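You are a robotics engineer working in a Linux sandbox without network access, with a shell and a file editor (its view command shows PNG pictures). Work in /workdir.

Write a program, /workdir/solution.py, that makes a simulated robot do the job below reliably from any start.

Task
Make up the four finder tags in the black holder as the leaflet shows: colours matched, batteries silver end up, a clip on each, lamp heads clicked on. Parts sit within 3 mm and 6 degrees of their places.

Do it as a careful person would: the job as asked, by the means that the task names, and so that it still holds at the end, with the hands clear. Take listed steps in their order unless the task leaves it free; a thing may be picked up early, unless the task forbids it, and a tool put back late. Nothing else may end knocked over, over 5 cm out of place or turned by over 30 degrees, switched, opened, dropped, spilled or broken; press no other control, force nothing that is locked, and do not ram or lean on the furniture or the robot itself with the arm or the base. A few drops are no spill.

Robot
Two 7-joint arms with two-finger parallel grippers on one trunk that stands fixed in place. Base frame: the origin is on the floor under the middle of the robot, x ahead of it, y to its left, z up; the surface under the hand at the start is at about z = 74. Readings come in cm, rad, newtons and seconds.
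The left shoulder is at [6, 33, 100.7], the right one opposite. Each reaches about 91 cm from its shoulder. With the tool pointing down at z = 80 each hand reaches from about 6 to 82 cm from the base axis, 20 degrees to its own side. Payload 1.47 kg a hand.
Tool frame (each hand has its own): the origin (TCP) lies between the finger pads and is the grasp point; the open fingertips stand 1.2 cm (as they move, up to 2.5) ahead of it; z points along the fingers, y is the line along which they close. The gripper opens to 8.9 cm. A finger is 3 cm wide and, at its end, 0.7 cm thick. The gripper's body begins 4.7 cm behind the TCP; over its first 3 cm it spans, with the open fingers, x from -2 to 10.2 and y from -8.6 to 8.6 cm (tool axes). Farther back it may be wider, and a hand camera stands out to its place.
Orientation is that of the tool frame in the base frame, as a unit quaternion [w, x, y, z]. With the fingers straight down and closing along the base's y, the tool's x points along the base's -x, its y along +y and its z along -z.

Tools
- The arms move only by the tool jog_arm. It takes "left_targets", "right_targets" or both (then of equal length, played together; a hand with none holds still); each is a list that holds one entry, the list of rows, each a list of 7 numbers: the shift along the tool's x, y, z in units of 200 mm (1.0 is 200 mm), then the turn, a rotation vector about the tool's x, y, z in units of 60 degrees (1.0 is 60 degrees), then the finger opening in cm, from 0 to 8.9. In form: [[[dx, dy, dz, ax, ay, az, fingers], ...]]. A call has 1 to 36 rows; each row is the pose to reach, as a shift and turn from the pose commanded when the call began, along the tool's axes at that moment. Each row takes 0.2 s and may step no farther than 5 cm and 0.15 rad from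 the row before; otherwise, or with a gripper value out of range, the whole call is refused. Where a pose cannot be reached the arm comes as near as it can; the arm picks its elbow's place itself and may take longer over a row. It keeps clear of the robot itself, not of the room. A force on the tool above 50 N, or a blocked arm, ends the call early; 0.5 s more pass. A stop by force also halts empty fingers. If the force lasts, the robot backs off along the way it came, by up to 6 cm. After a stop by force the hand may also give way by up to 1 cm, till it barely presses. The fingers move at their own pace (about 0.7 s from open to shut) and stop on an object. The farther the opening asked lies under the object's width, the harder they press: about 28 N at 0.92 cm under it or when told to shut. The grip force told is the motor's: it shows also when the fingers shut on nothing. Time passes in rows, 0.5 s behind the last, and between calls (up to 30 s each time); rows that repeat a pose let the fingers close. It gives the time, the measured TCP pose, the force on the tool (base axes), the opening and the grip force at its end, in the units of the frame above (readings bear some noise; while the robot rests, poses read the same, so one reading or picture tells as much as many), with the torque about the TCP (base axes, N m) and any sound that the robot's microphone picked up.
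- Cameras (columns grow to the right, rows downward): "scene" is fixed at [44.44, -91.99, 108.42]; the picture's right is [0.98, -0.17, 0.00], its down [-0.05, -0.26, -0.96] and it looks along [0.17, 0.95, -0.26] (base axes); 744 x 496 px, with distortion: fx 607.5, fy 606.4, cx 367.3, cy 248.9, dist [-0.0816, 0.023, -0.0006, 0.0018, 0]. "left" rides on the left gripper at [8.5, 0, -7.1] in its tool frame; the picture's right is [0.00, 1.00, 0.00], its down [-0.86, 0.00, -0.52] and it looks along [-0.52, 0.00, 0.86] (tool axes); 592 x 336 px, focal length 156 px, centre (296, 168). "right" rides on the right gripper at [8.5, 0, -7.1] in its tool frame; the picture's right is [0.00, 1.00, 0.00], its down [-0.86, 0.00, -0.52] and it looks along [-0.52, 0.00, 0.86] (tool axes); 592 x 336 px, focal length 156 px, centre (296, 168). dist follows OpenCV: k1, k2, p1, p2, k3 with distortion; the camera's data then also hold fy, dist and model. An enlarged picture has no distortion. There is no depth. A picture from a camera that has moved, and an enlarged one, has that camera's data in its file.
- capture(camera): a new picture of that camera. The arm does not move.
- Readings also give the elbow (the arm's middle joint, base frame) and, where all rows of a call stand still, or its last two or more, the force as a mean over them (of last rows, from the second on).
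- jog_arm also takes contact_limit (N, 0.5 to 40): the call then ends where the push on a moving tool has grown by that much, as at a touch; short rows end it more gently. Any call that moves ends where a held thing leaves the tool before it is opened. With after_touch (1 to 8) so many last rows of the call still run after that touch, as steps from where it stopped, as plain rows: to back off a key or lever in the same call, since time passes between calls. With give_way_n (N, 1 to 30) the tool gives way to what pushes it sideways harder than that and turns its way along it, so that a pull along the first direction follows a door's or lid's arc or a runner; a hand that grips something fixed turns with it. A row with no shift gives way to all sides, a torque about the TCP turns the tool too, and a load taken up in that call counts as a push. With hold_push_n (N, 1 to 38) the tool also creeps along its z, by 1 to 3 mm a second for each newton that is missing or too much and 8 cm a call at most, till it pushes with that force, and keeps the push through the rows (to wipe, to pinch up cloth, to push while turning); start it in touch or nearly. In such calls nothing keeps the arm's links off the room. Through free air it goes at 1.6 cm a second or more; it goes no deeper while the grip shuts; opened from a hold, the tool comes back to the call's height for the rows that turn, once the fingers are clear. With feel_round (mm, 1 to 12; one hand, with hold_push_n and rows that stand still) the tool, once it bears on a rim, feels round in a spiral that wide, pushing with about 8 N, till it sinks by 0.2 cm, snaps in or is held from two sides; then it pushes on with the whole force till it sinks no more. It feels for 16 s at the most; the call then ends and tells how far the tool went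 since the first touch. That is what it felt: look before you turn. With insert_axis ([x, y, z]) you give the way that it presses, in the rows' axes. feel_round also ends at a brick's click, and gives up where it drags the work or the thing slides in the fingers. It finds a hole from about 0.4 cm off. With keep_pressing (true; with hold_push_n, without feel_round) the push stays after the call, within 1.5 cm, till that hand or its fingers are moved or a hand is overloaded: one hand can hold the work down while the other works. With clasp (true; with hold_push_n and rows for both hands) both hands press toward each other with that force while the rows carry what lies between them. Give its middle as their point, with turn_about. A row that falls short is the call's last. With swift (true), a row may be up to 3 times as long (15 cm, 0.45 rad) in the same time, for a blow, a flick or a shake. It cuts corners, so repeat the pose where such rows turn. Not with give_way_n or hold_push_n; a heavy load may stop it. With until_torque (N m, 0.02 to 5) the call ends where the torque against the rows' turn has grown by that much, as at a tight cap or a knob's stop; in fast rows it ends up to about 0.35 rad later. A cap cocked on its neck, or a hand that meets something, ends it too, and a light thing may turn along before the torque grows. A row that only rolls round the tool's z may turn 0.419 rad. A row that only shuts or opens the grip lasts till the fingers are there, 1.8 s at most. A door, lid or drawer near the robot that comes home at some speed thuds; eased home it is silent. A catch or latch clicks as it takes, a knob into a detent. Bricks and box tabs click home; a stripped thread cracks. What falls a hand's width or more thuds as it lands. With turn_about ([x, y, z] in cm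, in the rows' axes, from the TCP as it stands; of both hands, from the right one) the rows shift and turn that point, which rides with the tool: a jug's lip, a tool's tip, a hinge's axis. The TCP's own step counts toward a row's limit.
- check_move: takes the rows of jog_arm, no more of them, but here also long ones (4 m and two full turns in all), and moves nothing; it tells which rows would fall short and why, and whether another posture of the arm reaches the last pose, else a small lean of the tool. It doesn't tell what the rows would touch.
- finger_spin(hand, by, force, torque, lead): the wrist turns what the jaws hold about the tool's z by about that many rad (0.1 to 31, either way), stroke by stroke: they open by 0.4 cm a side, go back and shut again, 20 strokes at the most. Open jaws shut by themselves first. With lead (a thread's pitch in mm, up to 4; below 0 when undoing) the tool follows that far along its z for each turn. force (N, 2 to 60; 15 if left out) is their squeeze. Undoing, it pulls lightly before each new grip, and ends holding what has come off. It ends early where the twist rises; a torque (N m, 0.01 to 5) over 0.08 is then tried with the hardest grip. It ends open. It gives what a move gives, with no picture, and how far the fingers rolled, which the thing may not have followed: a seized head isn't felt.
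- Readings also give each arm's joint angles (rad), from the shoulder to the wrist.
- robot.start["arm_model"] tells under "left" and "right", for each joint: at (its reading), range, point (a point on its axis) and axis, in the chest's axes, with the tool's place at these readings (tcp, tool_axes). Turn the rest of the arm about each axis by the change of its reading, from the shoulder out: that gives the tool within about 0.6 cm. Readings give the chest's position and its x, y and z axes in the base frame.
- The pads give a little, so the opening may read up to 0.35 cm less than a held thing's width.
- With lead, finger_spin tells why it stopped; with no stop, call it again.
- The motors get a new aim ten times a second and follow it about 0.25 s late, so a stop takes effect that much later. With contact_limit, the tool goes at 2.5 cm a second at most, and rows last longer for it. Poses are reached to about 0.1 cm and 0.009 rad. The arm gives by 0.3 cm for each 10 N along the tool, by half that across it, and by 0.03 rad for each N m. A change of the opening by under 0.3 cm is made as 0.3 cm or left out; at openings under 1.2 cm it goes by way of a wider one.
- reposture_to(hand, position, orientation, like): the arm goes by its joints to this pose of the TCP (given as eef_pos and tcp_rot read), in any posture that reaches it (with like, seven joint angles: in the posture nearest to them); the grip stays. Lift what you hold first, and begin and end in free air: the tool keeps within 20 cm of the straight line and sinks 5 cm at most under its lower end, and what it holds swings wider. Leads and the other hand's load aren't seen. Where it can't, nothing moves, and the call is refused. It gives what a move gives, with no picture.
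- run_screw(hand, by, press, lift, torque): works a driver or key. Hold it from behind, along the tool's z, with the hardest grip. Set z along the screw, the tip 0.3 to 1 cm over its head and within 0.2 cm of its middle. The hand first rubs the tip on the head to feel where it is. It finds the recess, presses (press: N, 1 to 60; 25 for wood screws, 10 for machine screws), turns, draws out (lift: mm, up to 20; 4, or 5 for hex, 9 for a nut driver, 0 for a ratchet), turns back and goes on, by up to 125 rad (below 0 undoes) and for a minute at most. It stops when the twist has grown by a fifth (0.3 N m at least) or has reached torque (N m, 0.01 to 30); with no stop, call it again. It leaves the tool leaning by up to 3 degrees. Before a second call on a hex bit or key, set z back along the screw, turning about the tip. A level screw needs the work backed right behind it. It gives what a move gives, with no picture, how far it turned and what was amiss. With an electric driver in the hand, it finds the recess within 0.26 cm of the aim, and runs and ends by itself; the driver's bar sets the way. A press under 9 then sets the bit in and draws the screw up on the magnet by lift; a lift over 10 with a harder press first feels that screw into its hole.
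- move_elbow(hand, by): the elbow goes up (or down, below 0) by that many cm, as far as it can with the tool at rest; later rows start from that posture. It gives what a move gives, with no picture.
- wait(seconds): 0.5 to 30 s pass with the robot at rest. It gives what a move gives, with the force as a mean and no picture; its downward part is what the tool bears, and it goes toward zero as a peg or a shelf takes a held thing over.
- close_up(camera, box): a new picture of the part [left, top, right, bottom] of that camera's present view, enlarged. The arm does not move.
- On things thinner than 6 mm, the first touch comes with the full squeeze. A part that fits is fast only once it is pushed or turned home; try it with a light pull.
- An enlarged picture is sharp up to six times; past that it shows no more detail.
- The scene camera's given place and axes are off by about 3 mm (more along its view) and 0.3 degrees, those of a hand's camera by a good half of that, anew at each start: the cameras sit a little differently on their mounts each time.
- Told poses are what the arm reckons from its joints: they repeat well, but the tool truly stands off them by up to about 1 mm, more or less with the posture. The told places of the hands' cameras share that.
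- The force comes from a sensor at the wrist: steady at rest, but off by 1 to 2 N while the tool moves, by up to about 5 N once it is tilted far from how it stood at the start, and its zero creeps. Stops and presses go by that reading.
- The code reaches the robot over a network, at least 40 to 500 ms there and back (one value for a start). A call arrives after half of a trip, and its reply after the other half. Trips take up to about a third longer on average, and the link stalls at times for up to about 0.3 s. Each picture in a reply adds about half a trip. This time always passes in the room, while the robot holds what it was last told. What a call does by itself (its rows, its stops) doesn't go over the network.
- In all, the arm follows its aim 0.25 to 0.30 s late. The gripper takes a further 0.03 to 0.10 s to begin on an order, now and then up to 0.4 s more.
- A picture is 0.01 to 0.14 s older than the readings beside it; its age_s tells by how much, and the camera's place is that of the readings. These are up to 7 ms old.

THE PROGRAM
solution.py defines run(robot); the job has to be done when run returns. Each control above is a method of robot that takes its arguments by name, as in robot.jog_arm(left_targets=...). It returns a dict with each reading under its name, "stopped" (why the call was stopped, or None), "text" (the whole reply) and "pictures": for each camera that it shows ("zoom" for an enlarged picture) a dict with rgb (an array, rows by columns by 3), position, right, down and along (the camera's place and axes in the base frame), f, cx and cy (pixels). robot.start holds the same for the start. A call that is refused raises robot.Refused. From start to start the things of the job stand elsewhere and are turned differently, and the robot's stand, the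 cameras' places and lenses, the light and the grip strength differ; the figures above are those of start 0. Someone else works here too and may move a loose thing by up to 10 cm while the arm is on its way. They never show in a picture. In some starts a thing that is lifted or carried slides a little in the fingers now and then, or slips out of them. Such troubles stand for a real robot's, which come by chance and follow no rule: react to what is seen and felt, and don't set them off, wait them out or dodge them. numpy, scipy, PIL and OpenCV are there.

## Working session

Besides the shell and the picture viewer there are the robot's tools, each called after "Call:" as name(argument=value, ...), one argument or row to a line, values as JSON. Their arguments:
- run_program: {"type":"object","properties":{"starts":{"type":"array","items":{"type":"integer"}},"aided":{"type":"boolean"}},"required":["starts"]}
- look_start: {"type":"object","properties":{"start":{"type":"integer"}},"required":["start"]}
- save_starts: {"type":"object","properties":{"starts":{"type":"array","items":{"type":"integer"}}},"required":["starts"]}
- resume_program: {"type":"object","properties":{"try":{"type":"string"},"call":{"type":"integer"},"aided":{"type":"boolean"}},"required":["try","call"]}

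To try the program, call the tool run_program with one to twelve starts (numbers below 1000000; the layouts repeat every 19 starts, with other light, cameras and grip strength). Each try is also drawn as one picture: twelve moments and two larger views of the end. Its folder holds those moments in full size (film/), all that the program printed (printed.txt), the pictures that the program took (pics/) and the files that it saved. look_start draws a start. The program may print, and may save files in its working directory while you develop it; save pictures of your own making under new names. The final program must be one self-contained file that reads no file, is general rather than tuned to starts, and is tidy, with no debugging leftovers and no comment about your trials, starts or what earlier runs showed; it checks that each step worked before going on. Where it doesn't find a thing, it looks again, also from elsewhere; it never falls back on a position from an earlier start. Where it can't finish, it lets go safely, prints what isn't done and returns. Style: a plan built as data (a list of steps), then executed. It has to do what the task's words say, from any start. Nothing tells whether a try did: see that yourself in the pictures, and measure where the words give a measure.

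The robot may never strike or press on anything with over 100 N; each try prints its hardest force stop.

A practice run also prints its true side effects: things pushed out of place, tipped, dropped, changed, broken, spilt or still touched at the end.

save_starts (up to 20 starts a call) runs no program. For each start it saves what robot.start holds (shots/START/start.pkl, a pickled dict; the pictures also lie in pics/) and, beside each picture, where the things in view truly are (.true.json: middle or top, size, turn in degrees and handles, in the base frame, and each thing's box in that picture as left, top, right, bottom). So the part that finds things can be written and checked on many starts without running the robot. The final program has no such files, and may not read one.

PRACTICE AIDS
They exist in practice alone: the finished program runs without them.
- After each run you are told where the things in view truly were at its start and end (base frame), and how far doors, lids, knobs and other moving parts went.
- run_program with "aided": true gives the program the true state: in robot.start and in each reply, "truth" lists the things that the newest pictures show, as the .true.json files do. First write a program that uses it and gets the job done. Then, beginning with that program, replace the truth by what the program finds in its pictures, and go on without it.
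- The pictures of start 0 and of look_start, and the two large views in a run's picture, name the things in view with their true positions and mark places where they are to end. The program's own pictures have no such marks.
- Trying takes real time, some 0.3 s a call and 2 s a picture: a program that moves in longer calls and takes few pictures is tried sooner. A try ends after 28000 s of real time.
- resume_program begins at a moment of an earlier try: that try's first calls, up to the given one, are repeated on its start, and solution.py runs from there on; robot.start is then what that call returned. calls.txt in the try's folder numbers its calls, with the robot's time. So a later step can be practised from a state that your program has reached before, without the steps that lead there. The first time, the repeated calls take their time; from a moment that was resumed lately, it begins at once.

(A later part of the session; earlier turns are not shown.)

View /workdir/tmp/a.png

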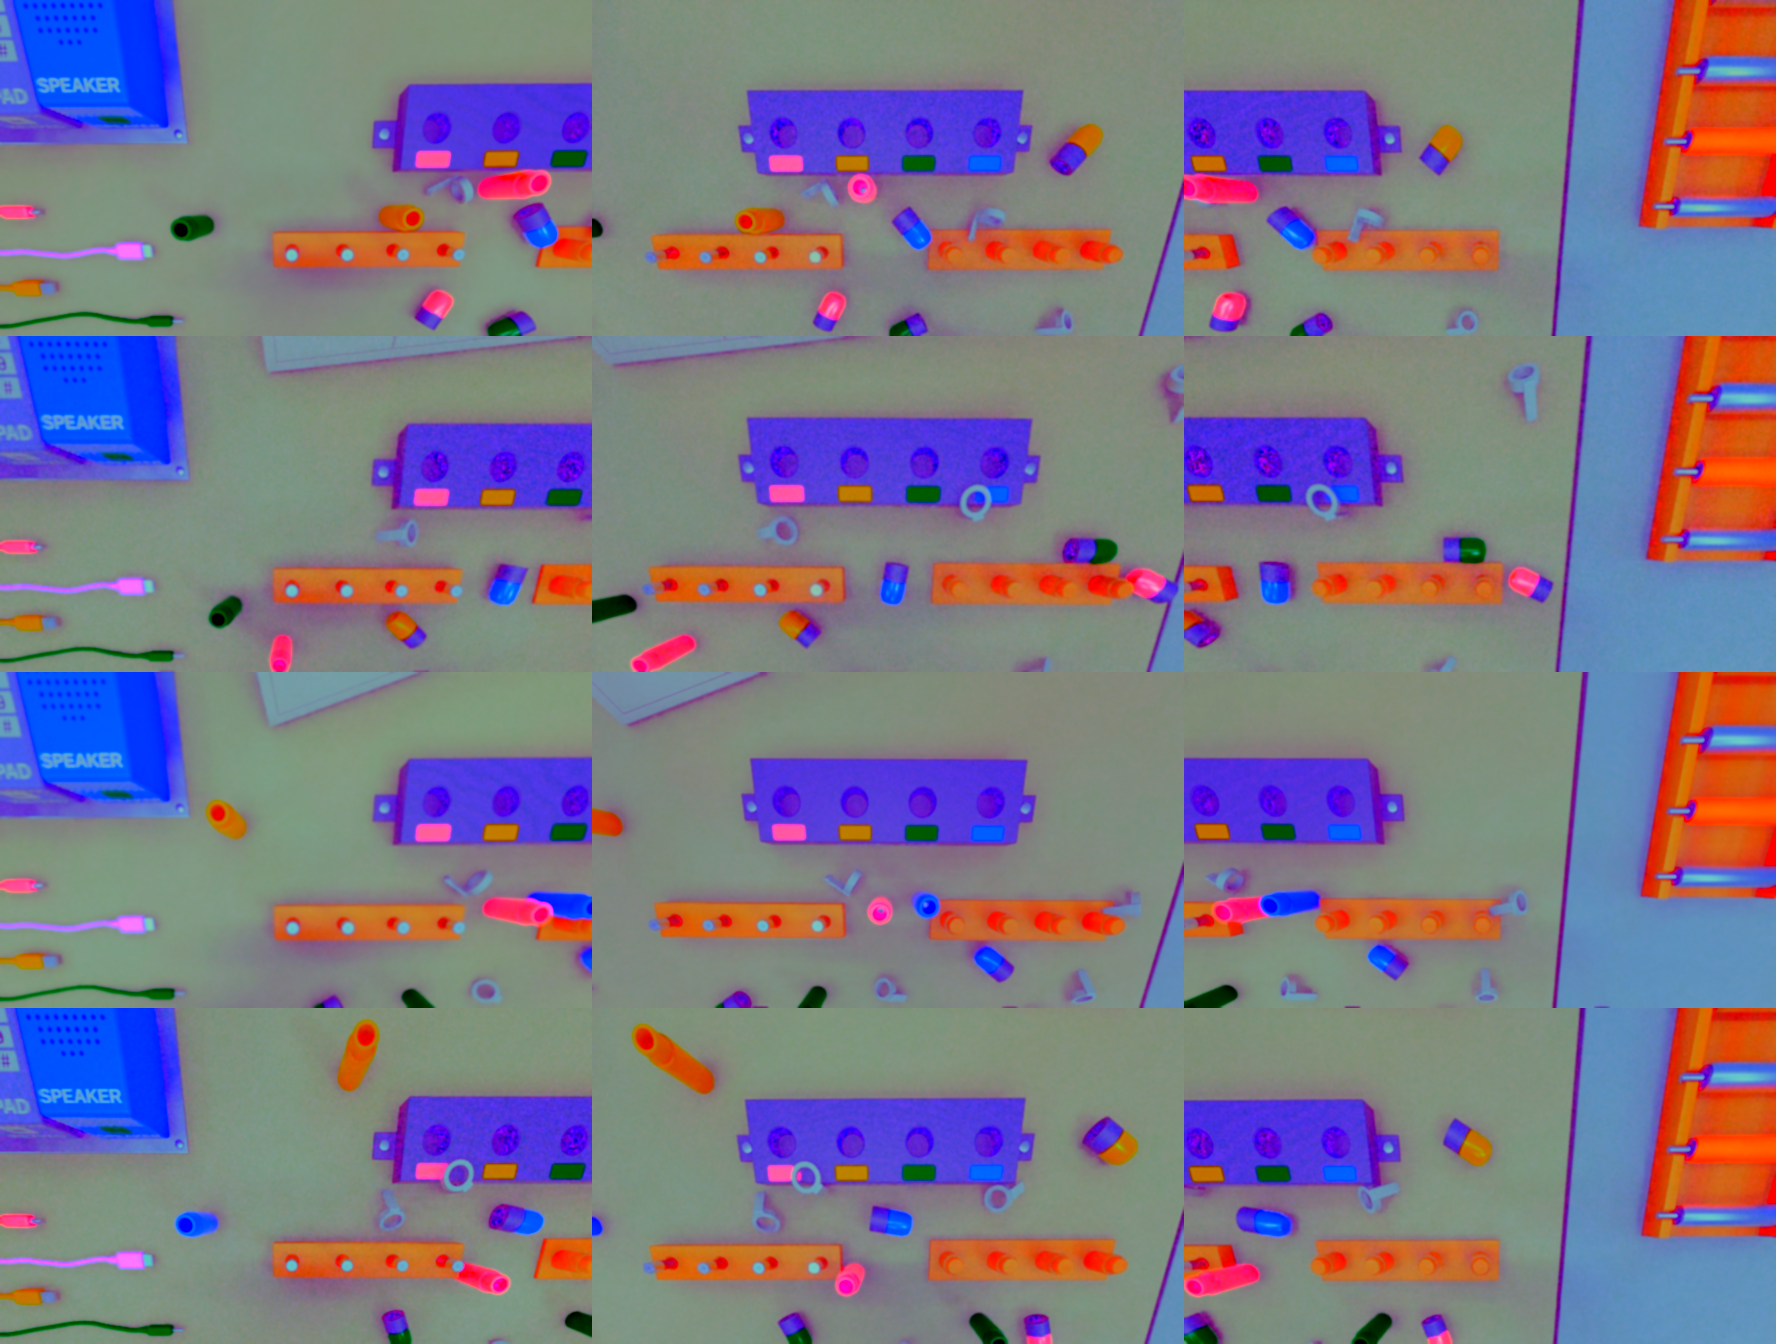

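```bash
cd /workdir && ls -la . src dev runs && cat src/a_head.py src/b_geometry.py
```

```text
.:
total 48
drwxr-xr-x  9 agent agent 4096 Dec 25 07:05 .
drwxr-xr-x 22 root  root  4096 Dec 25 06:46 ..
drwxr-xr-x  2 agent agent 4096 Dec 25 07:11 dev
drwxr-xr-x  2 agent agent 4096 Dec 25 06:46 pics
drwxr-xr-x 10 agent agent 4096 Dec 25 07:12 runs
drwxr-xr-x 21 agent agent 4096 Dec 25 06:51 shots
-rw-r--r--  1 agent agent 5590 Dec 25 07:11 solution.py
drwxr-xr-x  2 agent agent 4096 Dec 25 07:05 src
drwxr-xr-x  3 agent agent 4096 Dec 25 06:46 start0
drwxr-xr-x  2 agent agent 4096 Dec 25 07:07 tmp

dev:
total 56
drwxr-xr-x 2 agent agent 4096 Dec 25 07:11 .
drwxr-xr-x 9 agent agent 4096 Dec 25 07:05 ..
-rw-r--r-- 1 agent agent 2472 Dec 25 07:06 c1.py
-rw-r--r-- 1 agent agent 2351 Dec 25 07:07 c2.py
-rw-r--r-- 1 agent agent 1198 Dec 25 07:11 c3.py
-rw-r--r-- 1 agent agent 4750 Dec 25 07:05 calib.py
-rw-r--r-- 1 agent agent  844 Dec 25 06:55 e1.py
-rw-r--r-- 1 agent agent 1149 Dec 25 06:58 e2.py
-rw-r--r-- 1 agent agent 1343 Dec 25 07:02 e3.py
-rw-r--r-- 1 agent agent  617 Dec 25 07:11 e4.py
-rw-r--r-- 1 agent agent  680 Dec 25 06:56 mont.py
-rw-r--r-- 1 agent agent 4973 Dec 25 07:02 xlib.py

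runs:
total 40
drwxr-xr-x 10 agent agent 4096 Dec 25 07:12 .
drwxr-xr-x  9 agent agent 4096 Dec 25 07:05 ..
drwxr-xr-x  4 agent agent 4096 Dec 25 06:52 002_start0
drwxr-xr-x  4 agent agent 4096 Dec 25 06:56 003_start13
drwxr-xr-x  4 agent agent 4096 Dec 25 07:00 004_start13
drwxr-xr-x  4 agent agent 4096 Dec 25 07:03 005_start13
drwxr-xr-x  4 agent agent 4096 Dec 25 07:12 006_start1
drwxr-xr-x  4 agent agent 4096 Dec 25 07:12 006_start11
drwxr-xr-x  4 agent agent 4096 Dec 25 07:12 006_start17
drwxr-xr-x  4 agent agent 4096 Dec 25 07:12 006_start9

src:
total 20
drwxr-xr-x 2 agent agent 4096 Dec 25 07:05 .
drwxr-xr-x 9 agent agent 4096 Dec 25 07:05 ..
-rw-r--r-- 1 agent agent  298 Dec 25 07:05 a_head.py
-rw-r--r-- 1 agent agent 7571 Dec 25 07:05 b_geometry.py
"""Make up the four finder tags in the black holder: barrel, battery, clip and lamp head.

Lengths are in cm, angles in rad, forces in N.  A pose is a 4 x 4 matrix.
"""
import itertools
from collections import namedtuple

import cv2
import numpy as np
from scipy.spatial.transform import Rotation


# ---------------------------------------------------------------- poses

EX, EY, EZ = np.eye(3)
DEG = np.pi / 180


def unit(v):
    v = np.asarray(v, float)
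    return v / np.maximum(np.linalg.norm(v, axis=-1, keepdims=True), 1e-12)


def turn(vector):
    """Rotation matrix of a rotation vector."""
    return cv2.Rodrigues(np.asarray(vector, float).reshape(3, 1))[0]


def turn_vector(matrix):
    return Rotation.from_matrix(matrix).as_rotvec()


def angle_between(a, b):
    return float(np.arccos(np.clip(unit(a) @ unit(b), -1, 1)))


def pose(position=(0, 0, 0), rotation=None):
    t = np.eye(4)
    t[:3, 3] = position
    if rotation is not None:
        t[:3, :3] = rotation
    return t


def inverse(t):
    return pose(-t[:3, :3].T @ t[:3, 3], t[:3, :3].T)


def apply(t, points):
    return np.asarray(points, float) @ t[:3, :3].T + t[:3, 3]


def shifted(t, shift):
    return pose(t[:3, 3] + shift, t[:3, :3])


def turned_about(t, point, vector):
    r = turn(vector)
    return pose(point + r @ (t[:3, 3] - point), r @ t[:3, :3])


def frame(z, x=EX):
    """Rotation whose z axis is z and whose x axis is as near to x as can be."""
    z = unit(z)
    y = np.cross(z, x)
    y = unit(y if np.linalg.norm(y) > 1e-6 else np.cross(z, np.roll(x, 1)))
    return np.column_stack([np.cross(y, z), y, z])


def heading(angle):
    return np.array([np.cos(angle), np.sin(angle), 0.0])


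def gap(a, b):
    """Distance and angle between two poses."""
    cosine = (np.trace(a[:3, :3].T @ b[:3, :3]) - 1) / 2
    return float(np.linalg.norm(a[:3, 3] - b[:3, 3])), float(np.arccos(np.clip(cosine, -1, 1)))


def between(a, b, share):
    step = turn_vector(a[:3, :3].T @ b[:3, :3])
    return pose(a[:3, 3] + share * (b[:3, 3] - a[:3, 3]), a[:3, :3] @ turn(share * step))


# ---------------------------------------------------------------- solids

def line_samples(a, b, spacing):
    count = max(2, int(np.linalg.norm(b - a) / spacing + 0.37))
    return a + np.outer((np.arange(count) + 0.5) / count, b - a), np.tile(unit(b - a), (count, 1))


def circle_samples(centre, radius, spacing):
    count = max(12, int(2 * np.pi * radius / spacing + 0.37))
    angles = (np.arange(count) + 0.5) * 2 * np.pi / count
    outward = np.column_stack([np.cos(angles), np.sin(angles), np.zeros(count)])
    return centre + radius * outward, np.cross(EZ, outward)


def joined(pieces):
    return tuple(np.concatenate(column) for column in zip(*pieces))


class Lathe:
    """A solid of revolution about z.  The profile runs anticlockwise in (radius, z).

    rims names the corners that show as circles, walls the stretches that show as outlines.
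    """

    def __init__(self, profile, rims=(), walls=(), at=(0, 0, 0)):
        self.at = np.array(at, float)
        self.a = np.array(profile, float)
        self.b = np.roll(self.a, -1, axis=0)
        self.rims, self.walls = rims, walls

    def edges(self, eye, spacing):
        pieces = [circle_samples(self.at + self.a[i, 1] * EZ, self.a[i, 0], spacing) for i in self.rims]
        eye = eye - self.at
        for i in self.walls:
            (r0, z0), (r1, z1) = self.a[i], self.b[i]
            cosine = (r0 + (r1 - r0) / (z1 - z0) * (eye[2] - z0)) / max(np.hypot(*eye[:2]), 1e-6)
            if abs(cosine) < 1:
                for side in (-1, 1):
                    out = heading(np.arctan2(eye[1], eye[0]) + side * np.arccos(cosine))
                    ends = [self.at + (r + 0.002) * out + z * EZ for r, z in (self.a[i], self.b[i])]
                    pieces.append(line_samples(*ends, spacing))
        return pieces

    def hit(self, eye, rays):
        """How far along each ray the solid is first met."""
        o = eye - self.at
        (r0, z0), (r1, z1) = self.a.T, self.b.T
        flat = np.abs(z1 - z0) < 1e-6
        dx, dy, dz = (rays[:, k:k + 1] for k in range(3))
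        with np.errstate(all="ignore"):
            t = (z0[flat] - o[2]) / dz
            r = np.hypot(o[0] + t * dx, o[1] + t * dy)
            found = [np.where(((r - r0[flat]) * (r - r1[flat]) < 0) & (t > 0), t, np.inf)]
            r0, z0, r1, z1 = r0[~flat], z0[~flat], r1[~flat], z1[~flat]
            slope = (r1 - r0) / (z1 - z0)
            at_eye = r0 + slope * (o[2] - z0)
            qa = dx ** 2 + dy ** 2 - (slope * dz) ** 2
            qb = o[0] * dx + o[1] * dy - at_eye * slope * dz
            root = np.sqrt(qb ** 2 - qa * (o[0] ** 2 + o[1] ** 2 - at_eye ** 2))
            for t in ((-qb - root) / qa, (-qb + root) / qa):
                z = o[2] + t * dz
                found.append(np.where(((z - z0) * (z - z1) < 0) & (t > 0), t, np.inf))
        return np.hstack(found).min(axis=1)

    def surface(self, spacing):
        rings = []
        for a, b in zip(self.a, self.b):
            if a[0] or b[0]:
                for share in np.linspace(0, 1, int(np.linalg.norm(b - a) / spacing) + 1, endpoint=False):
                    r, z = a + share * (b - a)
                    rings.append(circle_samples(self.at + z * EZ, r, spacing)[0])
        return np.vstack(rings)


class Block:
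    """A box between two corners.  It shows its edges unless plain."""

    def __init__(self, low, high, plain=False):
        self.low, self.high = np.minimum(low, high).astype(float), np.maximum(low, high).astype(float)
        self.plain = plain

    def corners(self):
        return np.array(list(itertools.product(*zip(self.low, self.high))))

    def edges(self, eye, spacing):
        c = self.corners()
        pairs = [(i, i | bit) for i in range(8) for bit in (1, 2, 4) if not i & bit]
        return [] if self.plain else [line_samples(c[i], c[j], spacing) for i, j in pairs]

    def hit(self, eye, rays):
        with np.errstate(all="ignore"):
            t0, t1 = (self.low - eye) / rays, (self.high - eye) / rays
        near, far = np.minimum(t0, t1).max(axis=1), np.maximum(t0, t1).min(axis=1)
        return np.where((near < far) & (near > 0), near, np.inf)

    def surface(self, spacing):
        axes = [np.linspace(a, b, int((b - a) / spacing) + 2) for a, b in zip(self.low, self.high)]
        grid = np.stack(np.meshgrid(*axes), axis=-1).reshape(-1, 3)
        return grid[np.any((grid == self.low) | (grid == self.high), axis=1)]


class Shape:
    """Solids, and marks on them: circles (centre, radius) and lines (from, to)."""

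    def __init__(self, solids, circles=(), lines=(), spacing=0.15):
        self.solids, self.spacing = solids, spacing
        self.marks = [circle_samples(np.array(c, float), r, spacing) for c, r in circles]
        self.marks += [line_samples(np.array(a, float), np.array(b, float), spacing) for a, b in lines]
        self.points = np.vstack([solid.surface(0.3) for solid in solids])
        self.middle = (self.points.min(axis=0) + self.points.max(axis=0)) / 2
        self.radius = np.linalg.norm(self.points - self.middle, axis=1).max()

    def hit(self, eye, rays):
        return np.min([solid.hit(eye, rays) for solid in self.solids], axis=0)

    def edges(self, eye):
        """Points and directions of the edges, and which of them the eye sees; in the shape's frame."""
        pieces = [piece for solid in self.solids for piece in solid.edges(eye, self.spacing)]
        slack = np.concatenate([np.full(len(p), 0.04) for p, _ in pieces]
                               + [np.full(len(p), 0.4) for p, _ in self.marks])
        points, directions = joined(pieces + self.marks)
        distance = np.linalg.norm(points - eye, axis=1)
        return points, directions, self.hit(eye, (points - eye) / distance[:, None]) > distance - slack
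```

```bash
cd /workdir && cat dev/calib.py dev/xlib.py && cat solution.py | tail -60
```

```text
import pickle,glob,sys
exec(open('src/a_head.py').read()+open('src/b_geometry.py').read())
from PIL import Image
MOUNT=pose([8.5,0,-7.1],np.column_stack([[0,1,0],[-0.8563,0,-0.5165],[-0.5165,0,0.8563]]))
class V:
    def __init__(s,f):
        p=pickle.load(open(f,'rb')); s.name=f; s.rgb=p['rgb']; s.f,s.cx,s.cy=p['f'],p['cx'],p['cy']; s.read=p['read']
        s.told=pose(p['position'],Rotation.from_matrix(np.column_stack([p['right'],p['down'],p['along']])).as_matrix())
        s.scene=p['rgb'].shape[1]==744
        x=cv2.GaussianBlur(s.rgb.astype(np.float32),(0,0),0.7)
        s.feat=np.dstack([x.mean(2),1.2*(x[...,0]-x[...,1]),1.2*(x[...,2]-x[...,:2].mean(2))])
        s.tool=s.told@inverse(MOUNT)
    def proj(s,cam,P):
        q=apply(inverse(cam),P); return q[:,:2]/q[:,2:]*s.f+[s.cx-.5,s.cy-.5],q[:,2]
    def peaks(s,uv,n,L):
        ss=np.arange(-L-1,L+1.01,.5); t=np.column_stack([-n[:,1],n[:,0]]); acc=0
        for k in (-1.5,0,1.5):
            m=(uv[:,None]+ss[None,:,None]*n[:,None]+k*t[:,None]).astype(np.float32)
            acc=acc+cv2.remap(s.feat,m[...,0],m[...,1],cv2.INTER_CUBIC,borderMode=cv2.BORDER_REPLICATE)/3
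        g=np.linalg.norm(acc[:,2:]-acc[:,:-2],axis=2); ss=ss[1:-1]
        a,b,c=g[:,:-2],g[:,1:-1],g[:,2:]
        pk=(b>a)&(b>=c)&(b>1.5)
        off=ss[1:-1]+.25*(a-c)/np.minimum(a-2*b+c,-1e-6)
        return off,np.where(pk,b,0)
def solve(params,sig,scene,views,sched=(10,8,6,4,3,2,2,1.5,1.5,1.2),draw=None):
    """params: dict name->value ; scene(params,view)-> (camera pose, [(shape,pose)], [occluders])"""
    names=[n for n in params if sig.get(n,0)>0]; p0=dict(params); p=dict(params)
    def pts(p,v):
        cam,things,occ=scene(p,v); out=[]
        for sh,T in things:
            P,D,vis=sh.edges(apply(inverse(T),cam[:3,3])); out.append((apply(T,P),D@T[:3,:3].T,vis))
        return (cam,things,occ)+joined(out)
    for sg in sched:
        rows=[]
        for v in views:
            cam,things,occ,P,D,vis=pts(p,v)
            uv,z=v.proj(cam,P); t=unit(v.proj(cam,P+.01*D)[0]-uv); n=np.column_stack([-t[:,1],t[:,0]])
            H,W=v.rgb.shape[:2]; vis=vis&(z>1)&(uv[:,0]>4)&(uv[:,0]<W-5)&(uv[:,1]>4)&(uv[:,1]<H-5)
            d=np.linalg.norm(P-cam[:3,3],axis=1); rays=(P-cam[:3,3])/d[:,None]
            for sh,T in list(things)+list(occ): vis&=sh.hit(apply(inverse(T),cam[:3,3]),rays@T[:3,:3])>d-.45
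            if not vis.any(): continue
            J=[]
            for k in names:
                q=dict(p); q[k]+=1e-4; c2,_,_,P2,_,_=pts(q,v)
                J.append(((v.proj(c2,P2)[0]-uv)*n).sum(1)[vis]/1e-4 if len(P2)==len(P) else np.zeros(vis.sum()))
            off,st=v.peaks(uv[vis],n[vis],int(2.5*sg+2)); rows.append((np.array(J).T,off,st)); v.last=(uv[vis],n[vis],off,st)
        J,off,st=joined(rows); dx=np.zeros(len(names)); S=np.array([sig[k] for k in names]); e0=np.array([p0[k]-p[k] for k in names])
        for it in range(8):
            r=off-(J@dx)[:,None]; w=np.minimum(st,15)*np.exp(-.5*(r/sg)**2); best=w.argmax(1); i=np.arange(len(w))
            y=off[i,best]; w=w[i,best]/15/(1+(r[i,best]/(sg*.6))**2)/(sg*.5)**2
            A=J.T@(J*w[:,None])+np.diag(1/S**2); dx=np.linalg.solve(A,J.T@(w*y)+e0/S**2)
        for k,d in zip(names,dx): p[k]+=d
    sd=np.sqrt(np.diag(np.linalg.inv(A)))
    res=r[i,best]; good=(w>0.2*w.max()); print('inl %.2f rms %.2f'%(good.mean(),res[good].std()))
    print('  '.join('%s=%.3f(%.3f)'%(k,p[k],s) for k,s in zip(names,sd) if k[0]!='_'))
    if draw:
        ims=[]
        for v in views:
            im=cv2.resize(v.rgb,None,fx=2,fy=2,interpolation=cv2.INTER_CUBIC); uv,n,off,st=v.last
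            ok=((st>2)&(np.abs(off)<1)).any(1)
            for a,o in zip(uv,ok): cv2.circle(im,(int(round((a[0]*2+.5)*8)),int(round((a[1]*2+.5)*8))),8,(0,255,0) if o else (255,0,255),-1,cv2.LINE_AA,3)
            c=(uv.min(0)+uv.max(0)); h=max(np.ptp(uv,axis=0).max()+20,120)
            M=np.array([[300/h,0,300-c[0]*300/h],[0,300/h,300-c[1]*300/h]]); ims.append(cv2.warpAffine(im,M,(600,600),flags=cv2.INTER_AREA))
        while len(ims)%3: ims.append(ims[0]*0)
        Image.fromarray(np.vstack([np.hstack(ims[i:i+3]) for i in range(0,len(ims),3)])).save(draw)
    return p
def six(p,n): return pose([p[n+'x'],p[n+'y'],p[n+'z']],turn([p[n+'a'],p[n+'b'],p[n+'c']]))
def add6(p,s,n,v=(0,)*6,sg=(.3,)*3+(.005,)*3):
    for k,a,b in zip('xyzabc',v,sg): p[n+k]=float(a); s[n+k]=b
def tipz(w): return 1.2+np.sqrt(5.5**2-(3.5465-(8.89-w)/2)**2)-4.204
def fingers(w):
    t=tipz(w); return Shape([Block([-1.65,sg*w/2,t+.05],[1.65,sg*(w/2+.8),t-4.3]) for sg in(-1,1)]+[Block([-1.5,sg*w/2,t-.8],[1.5,sg*(w/2+1.4),t-4.3]) for sg in(-1,1)]+[Block([-1.6,sg*w/2,t-3.5],[1.6,sg*(w/2+4),-7]) for sg in(-1,1)]+[Block([-2.3,-5,-4.3],[2.3,5,-14])])
import numpy as np, time, pickle
from scipy.spatial.transform import Rotation as Rot
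from PIL import Image
def q2R(q): return Rot.from_quat([q[1],q[2],q[3],q[0]]).as_matrix()
def rv(v): return Rot.from_rotvec(v).as_matrix()
DOWN=np.array([[-1,0,0],[0,1,0],[0,0,-1.]])
def ori(yaw=0,tilt=0):
    return rv([0,0,np.radians(yaw)])@DOWN@rv([0,np.radians(tilt),0])
CAM=np.array([8.5,0,-7.1])
class X:
    def __init__(s,robot):
        s.r=robot; s.last=robot.start; s.n=0; s.log=[]
        s.cmd={h:(np.array(s.last[h+'_eef_pos']),q2R(s.last[h+'_tcp_rot'])) for h in('left','right')}
        s.w={h:8.9 for h in ('left','right')}
    def pose(s,h): return np.array(s.last[h+'_eef_pos']),q2R(s.last[h+'_tcp_rot'])
    def sync(s,h): s.cmd[h]=s.pose(h)
    def go(s,h,p=None,R=None,w=None,step=3.,hold=1,**kw):
        p0,R0=s.cmd[h]
        p=p0 if p is None else np.array(p,float); R=R0 if R is None else R
        if w is not None: s.w[h]=w
        v=Rot.from_matrix(R0.T@R).as_rotvec()
        n=int(max(1,np.ceil(np.linalg.norm(p-p0)/step),np.ceil(np.linalg.norm(v)/.13)))
        P=[(p0+(p-p0)*k/n,R0@rv(v*k/n)) for k in range(1,n+1)]+[(p,R)]*hold
        while P:
            c,P=P[:36],P[36:]
            p0,R0=s.cmd[h]
            rows=[[*(R0.T@(a-p0)/20),*(Rot.from_matrix(R0.T@b).as_rotvec()/np.radians(60)),s.w[h]] for a,b in c]
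            t=time.time()
            s.last=s.r.jog_arm(**{h+'_targets':[[list(map(float,x)) for x in rows]]},**kw)
            s.cmd[h]=c[-1]
            pm,Rm=s.pose(h)
            LOG('go',h,np.round(c[-1][0],2),'err',np.round(pm-c[-1][0],2),np.round(np.degrees(Rot.from_matrix(Rm@c[-1][1].T).as_rotvec()),2),'F',s.last[h+'_contact_force'],'w',s.last[h+'_opening'],'q',s.last[h+'_joint angles'],'stop',s.last['stopped'],list(s.last.get('pictures',{})),'t',s.last['time'],'rt %.1f'%(time.time()-t))
            if s.last['stopped']: s.sync(h); break
        return s.last
    def shot(s,cam,box=None,name=None):
        t=time.time()
        r=s.r.capture(camera=cam) if box is None else s.r.close_up(camera=cam,box=[float(b) for b in box])
        pic=dict(list(r['pictures'].values())[0])
        pic['truth']=r.get('truth'); pic['read']={k:v for k,v in s.last.items() if k not in('pictures','text','truth','arm_model')}
        name=name or 'p%03d'%s.n; s.n+=1
        pickle.dump(pic,open(name+'.pkl','wb')); Image.fromarray(pic['rgb']).save(name+'.png')
        LOG('shot',name,cam,pic['rgb'].shape,pic['f'],'rt %.1f'%(time.time()-t))
        return pic
    def campix(s,h,P):
        p,R=s.pose(h); q=R.T@(np.array(P)-p)-CAM
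        d=q@np.array([-0.5165,0,0.8563])
        return 296+156*q[1]/d,168+156*(q@np.array([-0.8563,0,-0.5165]))/d
    def zoom(s,h,P,z=6,name=None):
        u,v=s.campix(h,P); a,b=296/z,168/z
        u=np.clip(u,a,592-a); v=np.clip(v,b,336-b)
        return s.shot(h,[u-a,v-b,u+a,v+b],name)
    def zscene(s,P,z=6,name=None):
        c=s.r.start['pictures']['scene']; q=np.array(P)-c['position']; d=q@c['along']
        u,v=c['cx']+c['f']*(q@c['right'])/d,c['cy']+c['f']*(q@c['down'])/d; a,b=372/z,248/z
        u=np.clip(u,a,744-a); v=np.clip(v,b,496-b)
        return s.shot('scene',[u-a,v-b,u+a,v+b],name)
class Kin:
    def __init__(s,start,h):
        m=start['arm_model'][h]; C=np.array(start['chest axes']).T; o=np.array(start['chest position'])
        s.q0=np.array(m['at']); s.pt=np.array(m['point'])@C.T+o; s.ax=np.array(m['axis'])@C.T; s.ax/=np.linalg.norm(s.ax,axis=1)[:,None]
        s.p0=C@np.array(m['tcp'])+o; s.R0=Rot.from_matrix(C@np.array(m['tool_axes']).T).as_matrix(); s.rng=np.array(m['range'])
    def fk(s,q):
        R=np.eye(3); t=np.zeros(3); A=[];P=[]
        for i in range(7):
            A.append(R@s.ax[i]); P.append(R@s.pt[i]+t)
            Ri=rv(s.ax[i]*(q[i]-s.q0[i])); t=t+R@(s.pt[i]-Ri@s.pt[i]); R=R@Ri
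        p=R@s.p0+t; A=np.array(A);P=np.array(P)
        return p,R@s.R0,np.vstack([np.cross(A,p-P).T/30,A.T])
    def ik(s,p,R,q=None):
        q=np.array([0,0,0,1.5,0,1.2,0.] if q is None else q,float)
        for k in range(100):
            a,B,J=s.fk(q); e=np.r_[(p-a)/30,Rot.from_matrix(R@B.T).as_rotvec()]
            if np.linalg.norm(e)<1e-4: break
            J=J*np.array([1,1,.05,1,1,1,1])
            d=J.T@np.linalg.solve(J@J.T+1e-3*np.eye(6),e)*np.array([1,1,.05,1,1,1,1]); q=q+d*min(1,.3/np.abs(d).max())
        return q
def repost(x,h,p,R):
    K=Kin(x.r.start,h); q=K.ik(np.array(p,float),R); t=time.time()
    qq=Rot.from_matrix(R).as_quat()
    x.last=x.r.reposture_to(hand=h,position=[float(a) for a in p],orientation=[float(a) for a in (qq[3],*qq[:3])],like=[float(a) for a in q])
    LOG('repost',np.round(q,2),x.last[h+'_joint angles'],x.last[h+'_eef_pos'],x.last['time'],'rt %.1f'%(time.time()-t))
    x.cmd[h]=(np.array(p,float),R)
def aim(P,yaw,tilt,d,off=0.):
    R=ori(yaw,tilt); u=np.array([-8.5,0,9.6+off]); u/=np.linalg.norm(u)
    return np.array(P)-R@(CAM+u*d),R
def LOG(*a):
    with open('log.txt','a') as f: print(*a,file=f)
        pickle.dump(pic,open(name+'.pkl','wb')); Image.fromarray(pic['rgb']).save(name+'.png')
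        LOG('shot',name,cam,pic['rgb'].shape,pic['f'],'rt %.1f'%(time.time()-t))
        return pic
    def campix(s,h,P):
        p,R=s.pose(h); q=R.T@(np.array(P)-p)-CAM
        d=q@np.array([-0.5165,0,0.8563])
        return 296+156*q[1]/d,168+156*(q@np.array([-0.8563,0,-0.5165]))/d
    def zoom(s,h,P,z=6,name=None):
        u,v=s.campix(h,P); a,b=296/z,168/z
        u=np.clip(u,a,592-a); v=np.clip(v,b,336-b)
        return s.shot(h,[u-a,v-b,u+a,v+b],name)
    def zscene(s,P,z=6,name=None):
        c=s.r.start['pictures']['scene']; q=np.array(P)-c['position']; d=q@c['along']
        u,v=c['cx']+c['f']*(q@c['right'])/d,c['cy']+c['f']*(q@c['down'])/d; a,b=372/z,248/z
        u=np.clip(u,a,744-a); v=np.clip(v,b,496-b)
        return s.shot('scene',[u-a,v-b,u+a,v+b],name)
class Kin:
    def __init__(s,start,h):
        m=start['arm_model'][h]; C=np.array(start['chest axes']).T; o=np.array(start['chest position'])
        s.q0=np.array(m['at']); s.pt=np.array(m['point'])@C.T+o; s.ax=np.array(m['axis'])@C.T; s.ax/=np.linalg.norm(s.ax,axis=1)[:,None]
        s.p0=C@np.array(m['tcp'])+o; s.R0=Rot.from_matrix(C@np.array(m['tool_axes']).T).as_matrix(); s.rng=np.array(m['range'])
    def fk(s,q):
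        R=np.eye(3); t=np.zeros(3); A=[];P=[]
        for i in range(7):
            A.append(R@s.ax[i]); P.append(R@s.pt[i]+t)
            Ri=rv(s.ax[i]*(q[i]-s.q0[i])); t=t+R@(s.pt[i]-Ri@s.pt[i]); R=R@Ri
        p=R@s.p0+t; A=np.array(A);P=np.array(P)
        return p,R@s.R0,np.vstack([np.cross(A,p-P).T/30,A.T])
    def ik(s,p,R,q=None):
        q=np.array([0,0,0,1.5,0,1.2,0.] if q is None else q,float)
        for k in range(100):
            a,B,J=s.fk(q); e=np.r_[(p-a)/30,Rot.from_matrix(R@B.T).as_rotvec()]
            if np.linalg.norm(e)<1e-4: break
            J=J*np.array([1,1,.05,1,1,1,1])
            d=J.T@np.linalg.solve(J@J.T+1e-3*np.eye(6),e)*np.array([1,1,.05,1,1,1,1]); q=q+d*min(1,.3/np.abs(d).max())
        return q
def repost(x,h,p,R):
    K=Kin(x.r.start,h); q=K.ik(np.array(p,float),R); t=time.time()
    qq=Rot.from_matrix(R).as_quat()
    x.last=x.r.reposture_to(hand=h,position=[float(a) for a in p],orientation=[float(a) for a in (qq[3],*qq[:3])],like=[float(a) for a in q])
    LOG('repost',np.round(q,2),x.last[h+'_joint angles'],x.last[h+'_eef_pos'],x.last['time'],'rt %.1f'%(time.time()-t))
    x.cmd[h]=(np.array(p,float),R)
def aim(P,yaw,tilt,d,off=0.):
    R=ori(yaw,tilt); u=np.array([-8.5,0,9.6+off]); u/=np.linalg.norm(u)
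    return np.array(P)-R@(CAM+u*d),R
def LOG(*a):
    with open('log.txt','a') as f: print(*a,file=f)
def run(robot):
    x=X(robot); T=robot.start['truth']; b=np.array([t['centre'] for t in T if t['name']=='battery']); 
    hx,hy=b[:,0].mean()+11,b[:,1].max()-7.8-14.5
    pickle.dump((hx,hy,T),open('station.pkl','wb'))
    for h,sg,ys in (('right',-1,(-22,0)),('left',1,(22,))):
        o='left' if h=='right' else 'right'
        repost(x,o,[25,-sg*55,102],ori(180))
        for k,dy in enumerate(ys):
            p=[hx-13,hy+dy,96]; R=ori(180,14)
            if k==0: repost(x,h,p,R)
            else: x.go(h,p,R)
            x.shot(h,name='%s%d_w'%(h,k))
            x.shot(h,[131,5,461,192],name='%s%d_z'%(h,k))
```

```bash
cd /workdir && ls start0/pics tmp runs/006_start1 runs/005_start13 && cat dev/mont.py && python -c "
import pickle
s=pickle.load(open('shots/0/start.pkl','rb'))
print(s.keys())
print(s['text'][:3000])
print(s['arm_model']['left'])
print({k:(v if k!='rgb' else v.shape) for k,v in s['pictures']['scene'].items()})
print({k:(v if k!='rgb' else v.shape) for k,v in s['pictures']['left'].items()})
"
```

```text
runs/005_start13:
all0.pkl
all0.png
all1.pkl
all1.png
all2.pkl
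all2.png
batt0.pkl
batt0.png
batt1.pkl
batt1.png
batt2.pkl
batt2.png
calls.txt
film
film.png
hold0.pkl
hold0.png
hold1.pkl
hold1.png
hold2.pkl
hold2.png
hole0.pkl
hole0.png
hole1.pkl
hole1.png
log.txt
peg0.pkl
peg0.png
pegs0.pkl
pegs0.png
pegs1.pkl
pegs1.png
pics
printed.txt
rack0.pkl
rack0.png
rack1.pkl
rack1.png
s_barrel.pkl
s_barrel.png
s_batt.pkl
s_batt.png
s_clip.pkl
s_clip.png
s_clip2.pkl
s_clip2.png
s_head.pkl
s_head.png
s_head2.pkl
s_head2.png
s_holder.pkl
s_holder.png
s_peg.pkl
s_peg.png
solution.py
wide.pkl
wide.png
wide2.pkl
wide2.png

runs/006_start1:
calls.txt
film
film.png
left0_w.pkl
left0_w.png
left0_z.pkl
left0_z.png
log.txt
pics
printed.txt
right0_w.pkl
right0_w.png
right0_z.pkl
right0_z.png
right1_w.pkl
right1_w.png
right1_z.pkl
right1_z.png
solution.py
station.pkl

start0/pics:
000_left.json
000_left.png
000_right.json
000_right.png
000_scene.json
000_scene.png

tmp:
a.png
b.png
c.png
f_b.png
f_c.png
f_h.png
m.py
m0.png
m1.png
m2.png
p1.pkl
p2.pkl
t.py
import sys
from PIL import Image, ImageDraw
def mont(files,out,cols=2,scale=1.0,crop=None):
    ims=[Image.open(f).convert('RGB') for f in files]
    if crop: ims=[i.crop(crop) for i in ims]
    ims=[i.resize((int(i.width*scale),int(i.height*scale)),Image.LANCZOS) for i in ims]
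    w=max(i.width for i in ims); h=max(i.height for i in ims)
    W=Image.new('RGB',(w*cols,h*((len(ims)+cols-1)//cols)))
    for k,(i,f) in enumerate(zip(ims,files)):
        ImageDraw.Draw(i).text((3,3),f.split('/')[-1][:-4],fill=(255,255,0))
        W.paste(i,((k%cols)*w,(k//cols)*h))
    W.save(out)
if __name__=='__main__':
    mont(sys.argv[4:],sys.argv[1],int(sys.argv[2]),float(sys.argv[3]))
dict_keys(['stopped', 'text', 'time', 'left_eef_pos', 'left_tcp_rot', 'left_contact_force', 'left_ft_torque', 'left_opening', 'left_grip_force', 'left_joint angles', 'left_elbow', 'right_eef_pos', 'right_tcp_rot', 'right_contact_force', 'right_ft_torque', 'right_opening', 'right_grip_force', 'right_joint angles', 'right_elbow', 'chest position', 'chest axes', 'pictures', 'arm_model'])
time: 0.0
left_eef_pos: [43.48, 15.94, 99.33]
left_tcp_rot: [0.0, -0.001, 1.0, 0.001]
left_contact_force: [0.0, 0.0, 0.0]
left_ft_torque: [0.0, 0.0, 0.0]
left_opening: 8.88
left_grip_force: 0.0
left_joint angles: [0.686, -0.215, -0.237, 2.185, -0.056, 1.166, -2.665]
left_elbow: [5.79, 34.78, 130.4]
right_eef_pos: [44.83, -22.1, 106.72]
right_tcp_rot: [0.0, 0.0, 1.0, 0.0]
right_contact_force: [0.0, 0.0, 0.0]
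right_ft_torque: [0.0, 0.0, 0.0]
right_opening: 8.88
right_grip_force: 0.1
right_joint angles: [1.724, -0.728, -1.03, 1.977, -0.607, 1.592, -2.321]
right_elbow: [13.09, -49.59, 124.41]
chest position: [0.0, -0.01, 100.71]
chest axes: [[1.0, 0.0004, 0.0], [-0.0004, 1.0, 0.0], [0.0, 0.0, 1.0]]
{'at': [0.68574, -0.21468, -0.23806, 2.18585, -0.05603, 1.16588, -2.66512], 'range': [[-3.05433, 3.05433], [-2.02458, 2.05949], [-3.05433, 3.05433], [-0.05236, 3.15905], [-3.05433, 3.05433], [-1.65806, 3.10669], [-3.05433, 3.05433]], 'point': [[6.0, 33.0, 0.0], [6.0, 33.0, 0.0], [1.17, 36.95, 28.63], [5.81, 34.75, 29.71], [36.71, 19.36, 23.3], [36.71, 19.36, 23.3], [43.47, 15.89, 13.6]], 'axis': [[0.0, 0.0, -1.0], [0.6332, 0.774, 0.0], [0.1648, -0.1349, -0.9771], [0.437, 0.898, -0.0502], [-0.8173, 0.4198, 0.3948], [0.4574, 0.8893, 0.0012], [0.0002, -0.0014, 1.0]], 'slides': [False, False, False, False, False, False, False], 'tcp': [43.47, 15.91, -1.38], 'tool_axes': [[-1.0, -0.0015, 0.0002], [-0.0015, 1.0, 0.0014], [-0.0002, 0.0014, -1.0]]}
{'position': array([ 44.44, -91.99, 108.42]), 'right': array([ 0.9849, -0.1732,  0.    ]), 'down': array([-0.0458, -0.2606, -0.9643]), 'along': array([ 0.167 ,  0.9498, -0.2646]), 'f': 607.5, 'cx': 367.3, 'cy': 248.9, 'fy': 606.4, 'dist': array([-0.0816,  0.023 , -0.0006,  0.0018,  0.    ]), 'model': 'radial', 'age_s': 0.115, 'rgb': (496, 744, 3)}
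{'position': array([ 34.91,  15.91, 106.34]), 'right': array([-0.0022,  1.    ,  0.002 ]), 'down': array([8.561e-01, 8.000e-04, 5.167e-01]), 'along': array([ 0.5167,  0.0029, -0.8561]), 'f': 156.0, 'cx': 296.0, 'cy': 168.0, 'age_s': 0.04, 'rgb': (336, 592, 3)}
```

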